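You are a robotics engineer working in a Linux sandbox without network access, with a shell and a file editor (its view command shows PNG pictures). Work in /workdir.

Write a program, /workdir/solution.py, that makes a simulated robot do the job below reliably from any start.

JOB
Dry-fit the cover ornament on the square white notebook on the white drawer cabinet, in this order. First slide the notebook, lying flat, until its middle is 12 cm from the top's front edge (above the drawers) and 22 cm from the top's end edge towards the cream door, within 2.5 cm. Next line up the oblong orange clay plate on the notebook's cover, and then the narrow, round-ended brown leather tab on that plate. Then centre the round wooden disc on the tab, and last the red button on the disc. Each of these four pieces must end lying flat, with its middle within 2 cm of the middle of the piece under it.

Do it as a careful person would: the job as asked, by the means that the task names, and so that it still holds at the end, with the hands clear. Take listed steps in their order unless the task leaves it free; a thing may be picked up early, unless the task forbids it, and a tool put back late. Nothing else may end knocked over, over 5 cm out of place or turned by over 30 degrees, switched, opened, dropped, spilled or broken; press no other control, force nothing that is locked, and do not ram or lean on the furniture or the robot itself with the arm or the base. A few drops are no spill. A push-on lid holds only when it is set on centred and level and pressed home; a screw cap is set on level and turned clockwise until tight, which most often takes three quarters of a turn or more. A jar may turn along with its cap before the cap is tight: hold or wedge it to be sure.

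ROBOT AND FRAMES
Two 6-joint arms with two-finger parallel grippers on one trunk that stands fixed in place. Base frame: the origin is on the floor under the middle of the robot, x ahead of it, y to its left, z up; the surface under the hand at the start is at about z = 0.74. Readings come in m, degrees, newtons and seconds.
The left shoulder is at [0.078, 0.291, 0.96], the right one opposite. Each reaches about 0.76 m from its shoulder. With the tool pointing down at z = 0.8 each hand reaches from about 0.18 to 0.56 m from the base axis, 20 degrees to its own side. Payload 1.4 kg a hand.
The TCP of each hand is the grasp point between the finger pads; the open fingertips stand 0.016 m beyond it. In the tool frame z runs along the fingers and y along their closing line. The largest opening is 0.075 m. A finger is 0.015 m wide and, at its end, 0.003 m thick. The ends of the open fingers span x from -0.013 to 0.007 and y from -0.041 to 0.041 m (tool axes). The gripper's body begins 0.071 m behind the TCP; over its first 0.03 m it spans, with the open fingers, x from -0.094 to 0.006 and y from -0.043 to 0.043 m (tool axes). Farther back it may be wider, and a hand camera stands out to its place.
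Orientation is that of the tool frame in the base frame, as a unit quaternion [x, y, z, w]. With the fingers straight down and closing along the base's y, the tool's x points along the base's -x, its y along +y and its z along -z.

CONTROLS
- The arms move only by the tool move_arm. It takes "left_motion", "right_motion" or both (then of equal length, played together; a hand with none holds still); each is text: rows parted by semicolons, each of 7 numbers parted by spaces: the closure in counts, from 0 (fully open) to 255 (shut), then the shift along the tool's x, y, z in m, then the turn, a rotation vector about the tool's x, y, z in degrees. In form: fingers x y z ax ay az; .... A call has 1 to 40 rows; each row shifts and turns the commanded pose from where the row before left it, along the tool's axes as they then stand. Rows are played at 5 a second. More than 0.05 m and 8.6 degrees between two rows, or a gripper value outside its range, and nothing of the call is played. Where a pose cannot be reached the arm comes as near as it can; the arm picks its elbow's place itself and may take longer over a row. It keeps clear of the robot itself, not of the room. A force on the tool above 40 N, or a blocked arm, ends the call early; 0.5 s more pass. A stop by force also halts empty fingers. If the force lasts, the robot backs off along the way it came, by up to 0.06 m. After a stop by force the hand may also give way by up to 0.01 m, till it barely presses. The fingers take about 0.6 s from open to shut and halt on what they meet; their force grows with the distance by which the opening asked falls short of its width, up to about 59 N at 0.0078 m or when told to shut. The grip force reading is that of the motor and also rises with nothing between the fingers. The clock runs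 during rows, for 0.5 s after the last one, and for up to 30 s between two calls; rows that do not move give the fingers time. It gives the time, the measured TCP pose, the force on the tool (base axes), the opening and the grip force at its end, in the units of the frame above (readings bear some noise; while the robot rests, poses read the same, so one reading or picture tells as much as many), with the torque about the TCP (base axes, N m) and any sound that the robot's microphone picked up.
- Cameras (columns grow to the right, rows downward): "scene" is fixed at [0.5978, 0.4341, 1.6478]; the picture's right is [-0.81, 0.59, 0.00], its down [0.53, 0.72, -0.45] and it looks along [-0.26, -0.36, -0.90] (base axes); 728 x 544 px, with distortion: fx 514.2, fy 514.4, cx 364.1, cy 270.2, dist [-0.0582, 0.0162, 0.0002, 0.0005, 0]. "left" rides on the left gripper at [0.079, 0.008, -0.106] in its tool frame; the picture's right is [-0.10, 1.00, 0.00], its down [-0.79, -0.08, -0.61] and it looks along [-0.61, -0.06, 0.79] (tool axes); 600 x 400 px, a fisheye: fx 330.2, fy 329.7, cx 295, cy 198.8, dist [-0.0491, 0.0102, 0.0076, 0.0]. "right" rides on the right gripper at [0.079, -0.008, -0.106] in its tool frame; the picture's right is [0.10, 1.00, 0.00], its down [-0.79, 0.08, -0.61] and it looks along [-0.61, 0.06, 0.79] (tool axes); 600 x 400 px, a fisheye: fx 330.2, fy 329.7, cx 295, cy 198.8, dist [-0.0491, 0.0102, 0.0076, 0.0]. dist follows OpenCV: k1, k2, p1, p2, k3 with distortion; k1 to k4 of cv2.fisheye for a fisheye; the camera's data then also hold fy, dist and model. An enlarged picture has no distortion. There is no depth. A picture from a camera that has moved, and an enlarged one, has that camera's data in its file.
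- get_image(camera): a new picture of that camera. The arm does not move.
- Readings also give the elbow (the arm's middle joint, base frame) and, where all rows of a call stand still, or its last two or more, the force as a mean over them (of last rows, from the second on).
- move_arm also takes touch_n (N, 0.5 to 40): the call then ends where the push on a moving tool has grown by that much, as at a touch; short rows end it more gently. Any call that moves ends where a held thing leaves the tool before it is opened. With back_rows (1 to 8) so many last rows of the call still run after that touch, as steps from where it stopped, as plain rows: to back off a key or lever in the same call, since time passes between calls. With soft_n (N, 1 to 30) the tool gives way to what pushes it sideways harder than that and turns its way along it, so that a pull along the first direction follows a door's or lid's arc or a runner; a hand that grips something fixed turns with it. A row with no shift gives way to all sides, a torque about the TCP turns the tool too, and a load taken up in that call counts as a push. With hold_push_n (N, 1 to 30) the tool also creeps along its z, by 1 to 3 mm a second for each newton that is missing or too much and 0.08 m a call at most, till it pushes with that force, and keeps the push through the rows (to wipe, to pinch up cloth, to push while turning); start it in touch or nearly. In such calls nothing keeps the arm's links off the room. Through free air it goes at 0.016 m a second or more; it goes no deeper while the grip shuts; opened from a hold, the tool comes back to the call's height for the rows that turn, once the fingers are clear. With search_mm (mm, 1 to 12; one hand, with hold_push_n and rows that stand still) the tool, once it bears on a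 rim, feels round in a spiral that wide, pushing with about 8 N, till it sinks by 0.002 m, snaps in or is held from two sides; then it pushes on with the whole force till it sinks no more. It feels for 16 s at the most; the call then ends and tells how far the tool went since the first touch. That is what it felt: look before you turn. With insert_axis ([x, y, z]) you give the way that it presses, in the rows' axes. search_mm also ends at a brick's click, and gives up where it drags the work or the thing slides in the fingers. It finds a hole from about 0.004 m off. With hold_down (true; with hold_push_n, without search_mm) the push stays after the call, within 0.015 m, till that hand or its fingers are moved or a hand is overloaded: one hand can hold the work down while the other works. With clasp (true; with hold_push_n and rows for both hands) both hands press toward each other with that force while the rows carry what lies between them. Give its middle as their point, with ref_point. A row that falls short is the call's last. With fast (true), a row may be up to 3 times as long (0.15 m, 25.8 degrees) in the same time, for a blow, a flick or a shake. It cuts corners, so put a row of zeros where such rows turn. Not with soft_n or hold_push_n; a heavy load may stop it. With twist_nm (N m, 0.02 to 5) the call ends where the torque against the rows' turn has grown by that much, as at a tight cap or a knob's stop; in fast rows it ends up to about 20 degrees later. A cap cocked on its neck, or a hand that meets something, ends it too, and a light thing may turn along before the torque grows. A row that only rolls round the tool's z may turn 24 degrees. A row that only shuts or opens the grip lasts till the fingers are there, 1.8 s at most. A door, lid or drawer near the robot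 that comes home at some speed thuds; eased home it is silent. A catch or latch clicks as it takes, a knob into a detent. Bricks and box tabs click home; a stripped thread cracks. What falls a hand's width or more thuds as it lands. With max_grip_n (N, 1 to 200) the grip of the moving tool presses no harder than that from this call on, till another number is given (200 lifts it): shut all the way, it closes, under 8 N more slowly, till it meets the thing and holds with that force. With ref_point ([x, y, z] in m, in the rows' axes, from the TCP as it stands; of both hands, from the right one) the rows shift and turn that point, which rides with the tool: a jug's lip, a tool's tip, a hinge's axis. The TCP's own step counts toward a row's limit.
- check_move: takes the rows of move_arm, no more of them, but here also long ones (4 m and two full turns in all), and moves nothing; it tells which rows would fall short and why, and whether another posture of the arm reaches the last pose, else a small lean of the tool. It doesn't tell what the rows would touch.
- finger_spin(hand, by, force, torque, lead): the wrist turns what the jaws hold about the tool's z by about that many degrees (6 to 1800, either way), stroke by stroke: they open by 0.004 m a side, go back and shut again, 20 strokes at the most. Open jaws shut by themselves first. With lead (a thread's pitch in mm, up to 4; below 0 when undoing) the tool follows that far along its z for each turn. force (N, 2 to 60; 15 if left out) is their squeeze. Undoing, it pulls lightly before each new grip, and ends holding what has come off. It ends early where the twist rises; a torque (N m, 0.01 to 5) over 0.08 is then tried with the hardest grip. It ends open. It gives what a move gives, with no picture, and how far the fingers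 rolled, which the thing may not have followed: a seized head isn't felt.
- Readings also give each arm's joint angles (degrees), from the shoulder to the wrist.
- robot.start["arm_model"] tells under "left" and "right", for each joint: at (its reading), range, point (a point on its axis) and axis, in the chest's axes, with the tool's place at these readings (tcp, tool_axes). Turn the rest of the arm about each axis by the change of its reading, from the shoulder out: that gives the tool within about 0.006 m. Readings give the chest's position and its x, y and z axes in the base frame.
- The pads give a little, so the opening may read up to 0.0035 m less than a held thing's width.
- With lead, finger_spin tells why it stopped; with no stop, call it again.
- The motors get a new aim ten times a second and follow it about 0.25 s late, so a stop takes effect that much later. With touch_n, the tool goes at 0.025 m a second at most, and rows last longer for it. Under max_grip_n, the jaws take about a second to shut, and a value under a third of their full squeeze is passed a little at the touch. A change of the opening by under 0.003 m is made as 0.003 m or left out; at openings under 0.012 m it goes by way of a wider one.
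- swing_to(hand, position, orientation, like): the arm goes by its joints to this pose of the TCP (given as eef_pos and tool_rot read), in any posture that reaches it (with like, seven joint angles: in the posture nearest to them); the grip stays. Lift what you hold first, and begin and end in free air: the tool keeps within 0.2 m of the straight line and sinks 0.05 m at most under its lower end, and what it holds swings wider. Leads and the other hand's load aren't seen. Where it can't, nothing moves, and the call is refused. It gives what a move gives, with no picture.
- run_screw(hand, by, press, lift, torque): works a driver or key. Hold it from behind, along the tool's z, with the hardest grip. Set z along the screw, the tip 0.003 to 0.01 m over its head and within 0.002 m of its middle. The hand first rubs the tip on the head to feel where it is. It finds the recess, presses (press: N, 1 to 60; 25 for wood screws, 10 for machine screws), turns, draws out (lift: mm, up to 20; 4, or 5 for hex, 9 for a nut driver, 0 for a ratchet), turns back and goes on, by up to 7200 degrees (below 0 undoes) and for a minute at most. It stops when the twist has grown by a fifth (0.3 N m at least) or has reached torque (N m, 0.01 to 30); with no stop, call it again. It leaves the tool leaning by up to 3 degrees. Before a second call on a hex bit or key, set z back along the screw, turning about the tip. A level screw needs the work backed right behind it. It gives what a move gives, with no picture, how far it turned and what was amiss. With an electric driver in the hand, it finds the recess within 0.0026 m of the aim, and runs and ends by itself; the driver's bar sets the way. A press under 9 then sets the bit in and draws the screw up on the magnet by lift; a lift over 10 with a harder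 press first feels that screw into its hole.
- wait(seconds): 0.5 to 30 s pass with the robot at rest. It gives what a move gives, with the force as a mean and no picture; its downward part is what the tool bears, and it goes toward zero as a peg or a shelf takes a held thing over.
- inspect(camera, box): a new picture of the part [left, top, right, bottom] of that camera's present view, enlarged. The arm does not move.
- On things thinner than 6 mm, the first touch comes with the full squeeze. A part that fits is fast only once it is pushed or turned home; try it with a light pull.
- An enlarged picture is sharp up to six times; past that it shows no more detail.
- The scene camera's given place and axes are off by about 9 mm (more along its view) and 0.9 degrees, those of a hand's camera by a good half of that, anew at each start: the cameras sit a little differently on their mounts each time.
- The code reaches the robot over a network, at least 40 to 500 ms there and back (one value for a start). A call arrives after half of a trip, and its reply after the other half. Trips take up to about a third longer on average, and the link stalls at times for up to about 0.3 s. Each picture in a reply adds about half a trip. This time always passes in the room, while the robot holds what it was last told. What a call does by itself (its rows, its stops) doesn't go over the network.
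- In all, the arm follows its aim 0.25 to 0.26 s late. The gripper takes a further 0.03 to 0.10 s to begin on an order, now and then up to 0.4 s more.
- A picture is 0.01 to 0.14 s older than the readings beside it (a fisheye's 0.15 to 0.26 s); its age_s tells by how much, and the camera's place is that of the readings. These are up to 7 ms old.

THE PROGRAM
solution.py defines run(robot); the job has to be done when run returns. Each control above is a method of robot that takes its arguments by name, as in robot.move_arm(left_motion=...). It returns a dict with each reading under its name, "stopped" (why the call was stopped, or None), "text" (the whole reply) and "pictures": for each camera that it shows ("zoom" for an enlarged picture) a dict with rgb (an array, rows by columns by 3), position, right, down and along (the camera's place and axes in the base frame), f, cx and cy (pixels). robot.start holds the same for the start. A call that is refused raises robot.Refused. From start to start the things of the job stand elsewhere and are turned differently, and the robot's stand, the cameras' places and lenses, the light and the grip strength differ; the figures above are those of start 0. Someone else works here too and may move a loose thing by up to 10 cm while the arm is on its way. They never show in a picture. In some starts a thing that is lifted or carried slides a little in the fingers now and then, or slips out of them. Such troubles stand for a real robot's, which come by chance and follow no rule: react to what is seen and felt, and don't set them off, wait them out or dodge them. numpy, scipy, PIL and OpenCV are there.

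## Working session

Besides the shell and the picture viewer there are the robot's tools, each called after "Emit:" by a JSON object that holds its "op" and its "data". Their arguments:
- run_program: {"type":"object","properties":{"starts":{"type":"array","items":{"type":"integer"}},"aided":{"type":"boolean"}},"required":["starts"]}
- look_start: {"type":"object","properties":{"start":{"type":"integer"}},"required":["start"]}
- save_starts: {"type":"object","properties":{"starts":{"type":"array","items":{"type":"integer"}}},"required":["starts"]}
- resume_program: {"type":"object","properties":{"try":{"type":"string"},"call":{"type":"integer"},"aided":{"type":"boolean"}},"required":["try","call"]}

Start 0 reads:
t: 0.0
left_eef_pos: [0.2957, 0.1565, 0.9936]
left_tool_rot: [0.002, 1.0, 0.004, 0.002]
left_contact_force: [0.2, 0.0, 0.8]
left_torque: [-0.03, -0.02, 0.0]
left_finger_gap: 0.075
left_finger_force: 0.0
left_joint angles: [27.4, 9.3, 0.0, 91.5, 79.3, 90.4, 27.2]
left_elbow: [0.1159, 0.2708, 1.2211]
right_eef_pos: [0.3933, -0.2061, 0.9166]
right_tool_rot: [-0.001, 1.0, 0.003, 0.0]
right_contact_force: [-0.2, -0.4, -0.2]
right_torque: [0.01, -0.01, -0.01]
right_finger_gap: 0.075
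right_finger_force: 0.0
right_joint angles: [13.8, 26.9, 0.0, 85.6, 67.4, 89.6, 13.7]
right_elbow: [0.1951, -0.267, 1.195]
chest position: [-0.0002, 0.0, 0.9603]
chest axes: [[1.0, -0.0004, 0.0], [0.0004, 1.0, 0.0], [0.0, 0.0, 1.0]]
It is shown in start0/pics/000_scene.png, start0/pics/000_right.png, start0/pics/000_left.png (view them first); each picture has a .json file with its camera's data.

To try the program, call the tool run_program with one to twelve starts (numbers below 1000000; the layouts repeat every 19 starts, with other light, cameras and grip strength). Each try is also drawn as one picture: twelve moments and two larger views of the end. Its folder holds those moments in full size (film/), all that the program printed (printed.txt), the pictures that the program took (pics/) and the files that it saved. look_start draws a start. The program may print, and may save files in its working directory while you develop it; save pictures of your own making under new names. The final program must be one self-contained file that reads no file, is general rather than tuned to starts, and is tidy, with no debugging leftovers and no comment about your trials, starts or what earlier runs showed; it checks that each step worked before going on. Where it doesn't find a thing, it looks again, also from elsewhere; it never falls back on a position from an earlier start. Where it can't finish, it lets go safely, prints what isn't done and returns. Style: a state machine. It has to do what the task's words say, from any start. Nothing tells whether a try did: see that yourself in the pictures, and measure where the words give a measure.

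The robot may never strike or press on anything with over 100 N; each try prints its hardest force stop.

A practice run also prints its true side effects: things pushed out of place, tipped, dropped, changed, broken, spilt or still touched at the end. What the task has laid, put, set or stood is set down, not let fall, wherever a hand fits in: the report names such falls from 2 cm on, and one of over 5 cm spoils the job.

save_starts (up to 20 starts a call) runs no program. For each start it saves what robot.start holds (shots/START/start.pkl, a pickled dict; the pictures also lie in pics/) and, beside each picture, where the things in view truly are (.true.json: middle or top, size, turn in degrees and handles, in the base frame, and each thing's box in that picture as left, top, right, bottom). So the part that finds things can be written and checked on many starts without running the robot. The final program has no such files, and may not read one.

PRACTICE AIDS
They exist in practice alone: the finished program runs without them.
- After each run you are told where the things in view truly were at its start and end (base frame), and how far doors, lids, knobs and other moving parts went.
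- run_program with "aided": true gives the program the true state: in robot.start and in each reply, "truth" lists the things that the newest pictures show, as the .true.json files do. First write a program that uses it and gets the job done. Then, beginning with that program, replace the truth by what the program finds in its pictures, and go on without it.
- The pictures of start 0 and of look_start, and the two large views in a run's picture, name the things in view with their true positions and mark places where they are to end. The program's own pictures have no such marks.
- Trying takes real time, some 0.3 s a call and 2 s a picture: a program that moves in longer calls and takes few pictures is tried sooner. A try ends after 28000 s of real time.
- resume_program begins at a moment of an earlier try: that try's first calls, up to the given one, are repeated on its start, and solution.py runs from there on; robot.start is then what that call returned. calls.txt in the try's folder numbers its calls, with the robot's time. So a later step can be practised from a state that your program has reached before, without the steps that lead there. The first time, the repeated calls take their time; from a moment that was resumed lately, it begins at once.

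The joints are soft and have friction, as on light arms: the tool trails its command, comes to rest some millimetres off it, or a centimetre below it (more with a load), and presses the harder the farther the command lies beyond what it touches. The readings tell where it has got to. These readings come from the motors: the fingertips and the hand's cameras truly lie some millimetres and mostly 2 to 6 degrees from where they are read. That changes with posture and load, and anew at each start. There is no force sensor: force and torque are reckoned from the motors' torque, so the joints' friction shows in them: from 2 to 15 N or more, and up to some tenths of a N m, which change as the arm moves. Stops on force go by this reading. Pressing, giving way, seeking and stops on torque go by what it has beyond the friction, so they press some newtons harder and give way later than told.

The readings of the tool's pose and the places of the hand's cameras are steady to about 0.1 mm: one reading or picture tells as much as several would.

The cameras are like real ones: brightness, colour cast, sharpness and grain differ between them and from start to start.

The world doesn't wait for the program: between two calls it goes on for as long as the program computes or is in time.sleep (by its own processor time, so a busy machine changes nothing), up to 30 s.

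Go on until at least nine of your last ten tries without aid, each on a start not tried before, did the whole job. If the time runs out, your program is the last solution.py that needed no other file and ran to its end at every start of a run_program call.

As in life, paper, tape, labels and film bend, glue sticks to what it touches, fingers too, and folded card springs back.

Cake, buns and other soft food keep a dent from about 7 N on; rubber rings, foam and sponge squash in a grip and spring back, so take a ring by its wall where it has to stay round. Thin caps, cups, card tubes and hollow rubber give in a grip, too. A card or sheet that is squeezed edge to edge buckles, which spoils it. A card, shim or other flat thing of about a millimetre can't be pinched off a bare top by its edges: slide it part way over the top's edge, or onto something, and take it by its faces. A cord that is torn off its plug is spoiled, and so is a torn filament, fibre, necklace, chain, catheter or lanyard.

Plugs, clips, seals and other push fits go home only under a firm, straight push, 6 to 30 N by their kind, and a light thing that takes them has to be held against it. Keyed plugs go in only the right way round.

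```bash
cd /workdir; ls -laR . | head -50; cat start0/pics/*.json; nproc; free -g; python3 -c "import cv2, scipy, numpy; print(cv2.__version__, scipy.__version__, numpy.__version__)"; pip list 2>/dev/null
```

```text
.:
total 16
drwxr-xr-x  4 agent agent 4096 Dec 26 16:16 .
drwxr-xr-x 22 root  root  4096 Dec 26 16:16 ..
drwxr-xr-x  2 agent agent 4096 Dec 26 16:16 pics
drwxr-xr-x  3 agent agent 4096 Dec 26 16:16 start0

./pics:
total 8
drwxr-xr-x 2 agent agent 4096 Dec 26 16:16 .
drwxr-xr-x 4 agent agent 4096 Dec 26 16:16 ..

./start0:
total 12
drwxr-xr-x 3 agent agent 4096 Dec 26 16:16 .
drwxr-xr-x 4 agent agent 4096 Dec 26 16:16 ..
drwxr-xr-x 2 agent agent 4096 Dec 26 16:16 pics

./start0/pics:
total 1404
drwxr-xr-x 2 agent agent   4096 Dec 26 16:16 .
drwxr-xr-x 3 agent agent   4096 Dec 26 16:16 ..
-rw-r--r-- 1 agent agent    271 Jan  1  1970 000_left.json
-rw-r--r-- 1 agent agent 377296 Jan  1  1970 000_left.png
-rw-r--r-- 1 agent agent    269 Jan  1  1970 000_right.json
-rw-r--r-- 1 agent agent 405855 Jan  1  1970 000_right.png
-rw-r--r-- 1 agent agent    273 Jan  1  1970 000_scene.json
-rw-r--r-- 1 agent agent 626318 Jan  1  1970 000_scene.png
{"position": [0.2164, 0.1641, 1.0991], "right": [0.1011, 0.9949, 0.0067], "down": [0.7843, -0.0838, 0.6147], "along": [0.6122, -0.057, -0.7887], "f": 330.2, "cx": 295.0, "cy": 198.8, "fy": 329.7, "dist": [-0.0491, 0.0102, 0.0076, 0.0], "model": "fisheye", "age_s": 0.179}{"position": [0.3143, -0.215, 1.0234], "right": [-0.0985, 0.9952, 0.0062], "down": [0.787, 0.0741, 0.6126], "along": [0.6091, 0.0651, -0.7904], "f": 330.2, "cx": 295.0, "cy": 198.8, "fy": 329.7, "dist": [-0.0491, 0.0102, 0.0076, 0.0], "model": "fisheye", "age_s": 0.17}{"position": [0.5978, 0.4341, 1.6478], "right": [-0.806, 0.5919, 0.0], "down": [0.53, 0.7218,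 -0.4452], "along": [-0.2635, -0.3588, -0.8955], "f": 514.2, "cx": 364.1, "cy": 270.2, "fy": 514.4, "dist": [-0.0582, 0.0162, 0.0002, 0.0005, 0], "model": "radial", "age_s": 0.037}2
               total        used        free      shared  buff/cache   available
Mem:               3           0           3           0           0           3
Swap:              0           0           0
4.12.0 1.16.1 2.3.5
```

View /workdir/start0/pics/000_scene.png

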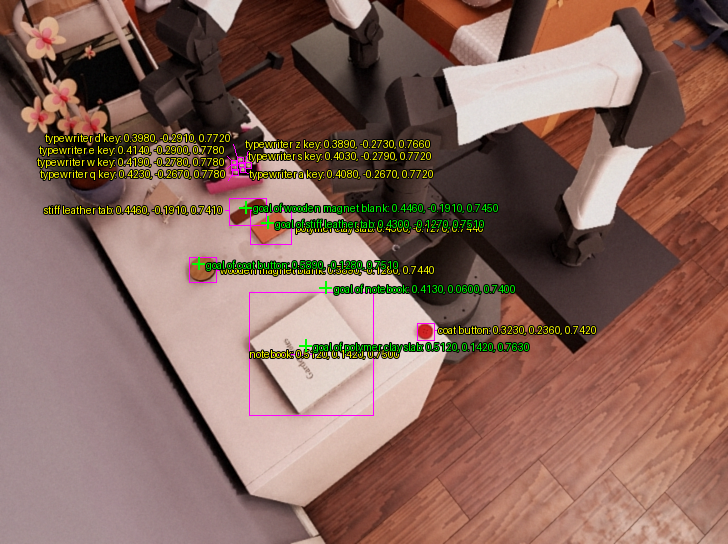

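View /workdir/start0/pics/000_right.png

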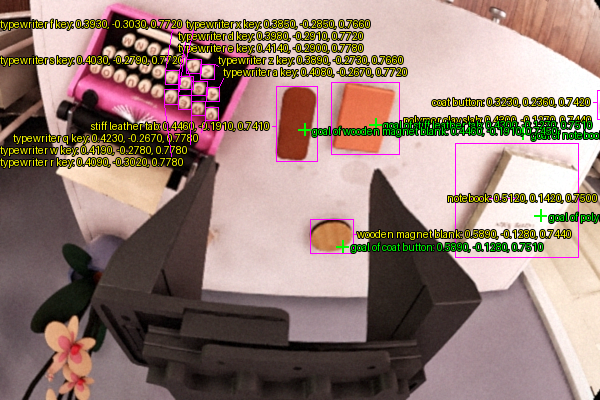

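View /workdir/start0/pics/000_left.png

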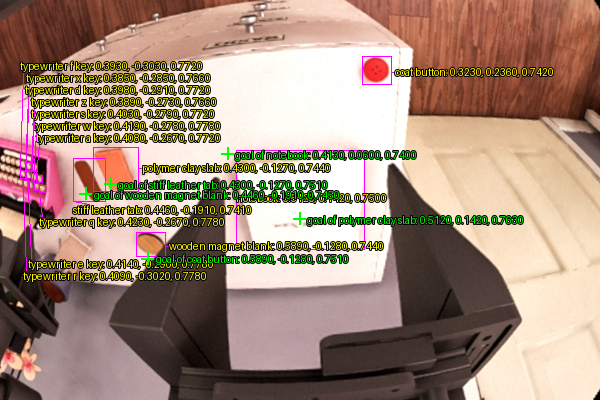

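Emit:
{"op": "save_starts", "data": {"starts": [0,1,2,3,4,5,6,7,8,9,10,11,12,13,14,15,16,17,18]}}

```text
shots/0: start.pkl, pics/000_scene.true.json, pics/000_right.true.json, pics/000_left.true.json
shots/1: start.pkl, pics/000_scene.true.json, pics/000_right.true.json, pics/000_left.true.json
shots/2: start.pkl, pics/000_scene.true.json, pics/000_right.true.json, pics/000_left.true.json
shots/3: start.pkl, pics/000_scene.true.json, pics/000_right.true.json, pics/000_left.true.json
shots/4: start.pkl, pics/000_scene.true.json, pics/000_right.true.json, pics/000_left.true.json
shots/5: start.pkl, pics/000_scene.true.json, pics/000_right.true.json, pics/000_left.true.json
shots/6: start.pkl, pics/000_scene.true.json, pics/000_right.true.json, pics/000_left.true.json
shots/7: start.pkl, pics/000_scene.true.json, pics/000_right.true.json, pics/000_left.true.json
shots/8: start.pkl, pics/000_scene.true.json, pics/000_right.true.json, pics/000_left.true.json
shots/9: start.pkl, pics/000_scene.true.json, pics/000_right.true.json, pics/000_left.true.json
shots/10: start.pkl, pics/000_scene.true.json, pics/000_right.true.json, pics/000_left.true.json
shots/11: start.pkl, pics/000_scene.true.json, pics/000_right.true.json, pics/000_left.true.json
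shots/12: start.pkl, pics/000_scene.true.json, pics/000_right.true.json, pics/000_left.true.json
shots/13: start.pkl, pics/000_scene.true.json, pics/000_right.true.json, pics/000_left.true.json
shots/14: start.pkl, pics/000_scene.true.json, pics/000_right.true.json, pics/000_left.true.json
shots/15: start.pkl, pics/000_scene.true.json, pics/000_right.true.json, pics/000_left.true.json
shots/16: start.pkl, pics/000_scene.true.json, pics/000_right.true.json, pics/000_left.true.json
shots/17: start.pkl, pics/000_scene.true.json, pics/000_right.true.json, pics/000_left.true.json
shots/18: start.pkl, pics/000_scene.true.json, pics/000_right.true.json, pics/000_left.true.json
```

```bash
cd /workdir; ls shots/0 shots/0/pics; cat shots/0/pics/000_scene.true.json; python3 -c "
import pickle,pprint
d=pickle.load(open('shots/0/start.pkl','rb'))
for k,v in d.items():
    if k=='pictures':
        for c,p in v.items(): print(c,{a:(b if a!='rgb' else b.shape) for a,b in p.items()})
    else: print(k, v)
"
```

```text
shots/0:
pics
start.pkl

shots/0/pics:
000_left.json
000_left.png
000_left.true.json
000_right.json
000_right.png
000_right.true.json
000_scene.json
000_scene.png
000_scene.true.json
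{"time_s": 0.0, "things": [{"name": "notebook", "centre": [0.512, 0.142, 0.75], "size": [0.16, 0.16, 0.02], "yaw": -180.0, "tilt": 0, "foot_top_z": [0.74, 0.76], "box": [249, 292, 373, 415]}, {"name": "side cabinet top", "top": [0.512, -0.1, 0.74], "size": [0.72, 0.395], "yaw": -90.0}, {"name": "polymer clay slab", "centre": [0.43, -0.127, 0.744], "size": [0.07, 0.05, 0.008], "yaw": 180.0, "tilt": 0, "foot_top_z": [0.74, 0.748], "box": [250, 210, 291, 244]}, {"name": "stiff leather tab", "centre": [0.446, -0.191, 0.741], "size": [0.08, 0.032, 0.002], "yaw": 180.0, "tilt": 0, "foot_top_z": [0.74, 0.742], "box": [229, 198, 266, 225]}, {"name": "wooden magnet blank", "centre": [0.589, -0.128, 0.744], "size": [0.052, 0.049, 0.008], "yaw": -160.0, "tilt": 0, "foot_top_z": [0.74, 0.748], "box": [189, 257, 216, 282]}, {"name": "coat button", "centre": [0.323, 0.236, 0.742], "size": [0.03, 0.03, 0.005], "yaw": 127.0, "tilt": 0, "foot_top_z": [0.74, 0.745], "box": [417, 323, 434, 340]}, {"name": "typewriter q key", "centre": [0.423, -0.267, 0.778], "handles": [[0.423, -0.267, 0.781]], "moves": "slides", "axis": [0.0, 0.0, -1.0], "now": -0.0, "shut_open": [0.0, 0.003], "box": [232, 169, 238, 175]}, {"name": "typewriter a key", "centre": [0.408, -0.267, 0.772], "handles": [[0.408, -0.267, 0.775]], "moves": "slides", "axis": [0.0, 0.0, -1.0], "now": -0.0, "shut_open": [0.0, 0.003], "box": [240, 167, 245, 172]}, {"name": "typewriter w key", "centre": [0.419, -0.278, 0.778], "handles": [[0.419, -0.278, 0.781]], "moves": "slides", "axis": [0.0, 0.0, -1.0], "now": -0.0, "shut_open": [0.0, 0.003], "box": [231, 164, 237, 170]}, {"name": "typewriter s key", "centre": [0.403, -0.279, 0.772], "handles": [[0.403, -0.279, 0.775]], "moves": "slides", "axis": [0.0, 0.0, -1.0], "now": -0.0, "shut_open":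 [0.0, 0.003], "box": [239, 162, 244, 167]}, {"name": "typewriter e key", "centre": [0.414, -0.29, 0.778], "handles": [[0.414, -0.29, 0.781]], "moves": "slides", "axis": [0.0, 0.0, -1.0], "now": -0.0, "shut_open": [0.0, 0.003], "box": [231, 160, 236, 165]}, {"name": "typewriter z key", "centre": [0.389, -0.273, 0.766], "handles": [[0.389, -0.273, 0.769]], "moves": "slides", "axis": [0.0, 0.0, -1.0], "now": -0.0, "shut_open": [0.0, 0.003], "box": [245, 162, 251, 168]}, {"name": "typewriter d key", "centre": [0.398, -0.291, 0.772], "handles": [[0.398, -0.291, 0.775]], "moves": "slides", "axis": [0.0, 0.0, -1.0], "now": -0.0, "shut_open": [0.0, 0.003], "box": [237, 157, 243, 163]}, {"name": "typewriter r key", "centre": [0.409, -0.302, 0.778], "handles": [[0.409, -0.302, 0.781]], "moves": "slides", "axis": [0.0, 0.0, -1.0], "now": -0.0, "shut_open": [0.0, 0.003]}, {"name": "typewriter x key", "centre": [0.385, -0.285, 0.766], "handles": [[0.385, -0.285, 0.769]], "moves": "slides", "axis": [0.0, 0.0, -1.0], "now": -0.0, "shut_open": [0.0, 0.003]}, {"name": "typewriter f key", "centre": [0.393, -0.303, 0.772], "handles": [[0.393, -0.303, 0.775]], "moves": "slides", "axis": [0.0, 0.0, -1.0], "now": -0.0, "shut_open": [0.0, 0.003]}]}stopped None
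text t: 0.0
left_eef_pos: [0.2957, 0.1565, 0.9936]
left_tool_rot: [0.002, 1.0, 0.004, 0.002]
left_contact_force: [0.2, 0.0, 0.8]
left_torque: [-0.03, -0.02, 0.0]
left_finger_gap: 0.075
left_finger_force: 0.0
left_joint angles: [27.4, 9.3, 0.0, 91.5, 79.3, 90.4, 27.2]
left_elbow: [0.1159, 0.2708, 1.2211]
right_eef_pos: [0.3933, -0.2061, 0.9166]
right_tool_rot: [-0.001, 1.0, 0.003, 0.0]
right_contact_force: [-0.2, -0.4, -0.2]
right_torque: [0.01, -0.01, -0.01]
right_finger_gap: 0.075
right_finger_force: 0.0
right_joint angles: [13.8, 26.9, 0.0, 85.6, 67.4, 89.6, 13.7]
right_elbow: [0.1951, -0.267, 1.195]
chest position: [-0.0002, 0.0, 0.9603]
chest axes: [[1.0, -0.0004, 0.0], [0.0004, 1.0, 0.0], [0.0, 0.0, 1.0]]
t 0.0
left_eef_pos [0.2957, 0.1565, 0.9936]
left_tool_rot [0.002, 1.0, 0.004, 0.002]
left_contact_force [0.2, 0.0, 0.8]
left_torque [-0.03, -0.02, 0.0]
left_finger_gap 0.075
left_finger_force 0.0
left_joint angles [27.4, 9.3, 0.0, 91.5, 79.3, 90.4, 27.2]
left_elbow [0.1159, 0.2708, 1.2211]
right_eef_pos [0.3933, -0.2061, 0.9166]
right_tool_rot [-0.001, 1.0, 0.003, 0.0]
right_contact_force [-0.2, -0.4, -0.2]
right_torque [0.01, -0.01, -0.01]
right_finger_gap 0.075
right_finger_force 0.0
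right_joint angles [13.8, 26.9, 0.0, 85.6, 67.4, 89.6, 13.7]
right_elbow [0.1951, -0.267, 1.195]
chest position [-0.0002, 0.0, 0.9603]
chest axes [[1.0, -0.0004, 0.0], [0.0004, 1.0, 0.0], [0.0, 0.0, 1.0]]
scene {'position': array([0.5978, 0.4341, 1.6478]), 'right': array([-0.806 ,  0.5919,  0.    ]), 'down': array([ 0.53  ,  0.7218, -0.4452]), 'along': array([-0.2635, -0.3588, -0.8955]), 'f': 514.2, 'cx': 364.1, 'cy': 270.2, 'fy': 514.4, 'dist': array([-0.0582,  0.0162,  0.0002,  0.0005,  0.    ]), 'model': 'radial', 'age_s': 0.037, 'rgb': (544, 728, 3)}
right {'position': array([ 0.3143, -0.215 ,  1.0234]), 'right': array([-0.0985,  0.9952,  0.0062]), 'down': array([0.787 , 0.0741, 0.6126]), 'along': array([ 0.6091,  0.0651, -0.7904]), 'f': 330.2, 'cx': 295.0, 'cy': 198.8, 'fy': 329.7, 'dist': array([-0.0491,  0.0102,  0.0076,  0.    ]), 'model': 'fisheye', 'age_s': 0.17, 'rgb': (400, 600, 3)}
left {'position': array([0.2164, 0.1641, 1.0991]), 'right': array([0.1011, 0.9949, 0.0067]), 'down': array([ 0.7843, -0.0838,  0.6147]), 'along': array([ 0.6122, -0.057 , -0.7887]), 'f': 330.2, 'cx': 295.0, 'cy': 198.8, 'fy': 329.7, 'dist': array([-0.0491,  0.0102,  0.0076,  0.    ]), 'model': 'fisheye', 'age_s': 0.179, 'rgb': (400, 600, 3)}
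arm_model {'left': {'at': [27.36, 9.25, 0.0, 91.45, 79.29, 90.41, 27.19], 'range': [[-148.0, 173.0], [-88.0, 118.0], [0.0, 0.0], [2.0, 175.0], [-88.0, 88.0], [2.0, 178.0], [-118.0, 118.0]], 'point': [[0.06, 0.3, -0.0409], [0.0778, 0.2908, 0.0], [0.0778, 0.2908, 0.0], [0.1154, 0.2713, 0.2606], [0.3392, 0.1555, 0.274], [0.3743, 0.1374, 0.2], [0.3393, 0.1558, 0.1647]], 'axis': [[0.0, 0.0, -1.0], [0.4596, 0.8881, 0.0], [0.0, 0.0, 0.0], [0.4596, 0.8881, 0.0], [0.4596, 0.8881, 0.0], [0.8881, -0.4596, 0.0001], [-0.0034, -0.0062, 1.0]], 'slides': [False, False, False, False, False, False, False], 'tcp': [0.2957, 0.1567, 0.0336], 'tool_axes': [[-1.0, 0.0029, -0.0034], [0.0029, 1.0, 0.0063], [0.0034, 0.0062, -1.0]]}, 'right': {'at': [13.85, 26.92, 0.0, 85.63, 67.39, 89.64, 13.73], 'range': [[-148.0, 173.0], [-88.0, 118.0], [0.0, 0.0], [2.0, 175.0], [-88.0, 88.0], [2.0, 178.0], [-118.0, 118.0]], 'point': [[0.06, -0.3, -0.0409], [0.0794, -0.2952, 0.0], [0.0794, -0.2952, 0.0], [0.1955, -0.2666, 0.2354], [0.4375, -0.2069, 0.1968], [0.4759, -0.1975, 0.1229], [0.4376, -0.2067, 0.0875]], 'axis': [[0.0, 0.0, 1.0], [-0.2393, 0.9709, 0.0], [0.0, 0.0, 0.0], [-0.2393, 0.9709, 0.0], [-0.2393, 0.9709, 0.0], [-0.9709, -0.2393, -0.001], [-0.0005, 0.0063, -1.0]], 'slides': [False, False, False, False, False, False, False], 'tcp': [0.3935, -0.206, -0.0434], 'tool_axes': [[-1.0, -0.0021, 0.0005], [-0.0021, 1.0, 0.0063], [-0.0005, 0.0063, -1.0]]}}
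```

```bash
cd /workdir; python3 -c "
import json,pickle,numpy as np
for s in range(19):
    T={}
    for c in ['scene','left','right']:
        for t in json.load(open(f'shots/{s}/pics/000_{c}.true.json'))['things']:
            T.setdefault(t['name'],t)
    d=pickle.load(open(f'shots/{s}/start.pkl','rb'))
    print('---',s,'L',d['left_eef_pos'],'R',d['right_eef_pos'],'cam',d['scene']['position'],d['scene']['along'],d['scene']['f'],d['scene']['rgb'].shape, d['chest position'])
    for n,t in T.items():
        if 'key' in n: continue
        print('   ',n,t.get('centre',t.get('top')),t.get('size'),t.get('yaw'))
"
python3 - <<'E'
import cv2,numpy as np
for k,rng in enumerate([range(0,6),range(6,12),range(12,19)]):
    ims=[cv2.imread(f'/workdir/shots/{s}/pics/000_scene.png') for s in rng]
    for s,i in zip(rng,ims): cv2.putText(i,str(s),(10,30),0,1,(0,255,0),2)
    while len(ims)%3: ims.append(ims[0]*0)
    cv2.imwrite(f'/tmp/m{k}.png',np.vstack([np.hstack(ims[i:i+3]) for i in range(0,len(ims),3)]))
E
```

```text
Traceback (most recent call last):
  File "<string>", line 9, in <module>
    print('---',s,'L',d['left_eef_pos'],'R',d['right_eef_pos'],'cam',d['scene']['position'],d['scene']['along'],d['scene']['f'],d['scene']['rgb'].shape, d['chest position'])
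                                                                     ~^^^^^^^^^
KeyError: 'scene'
```

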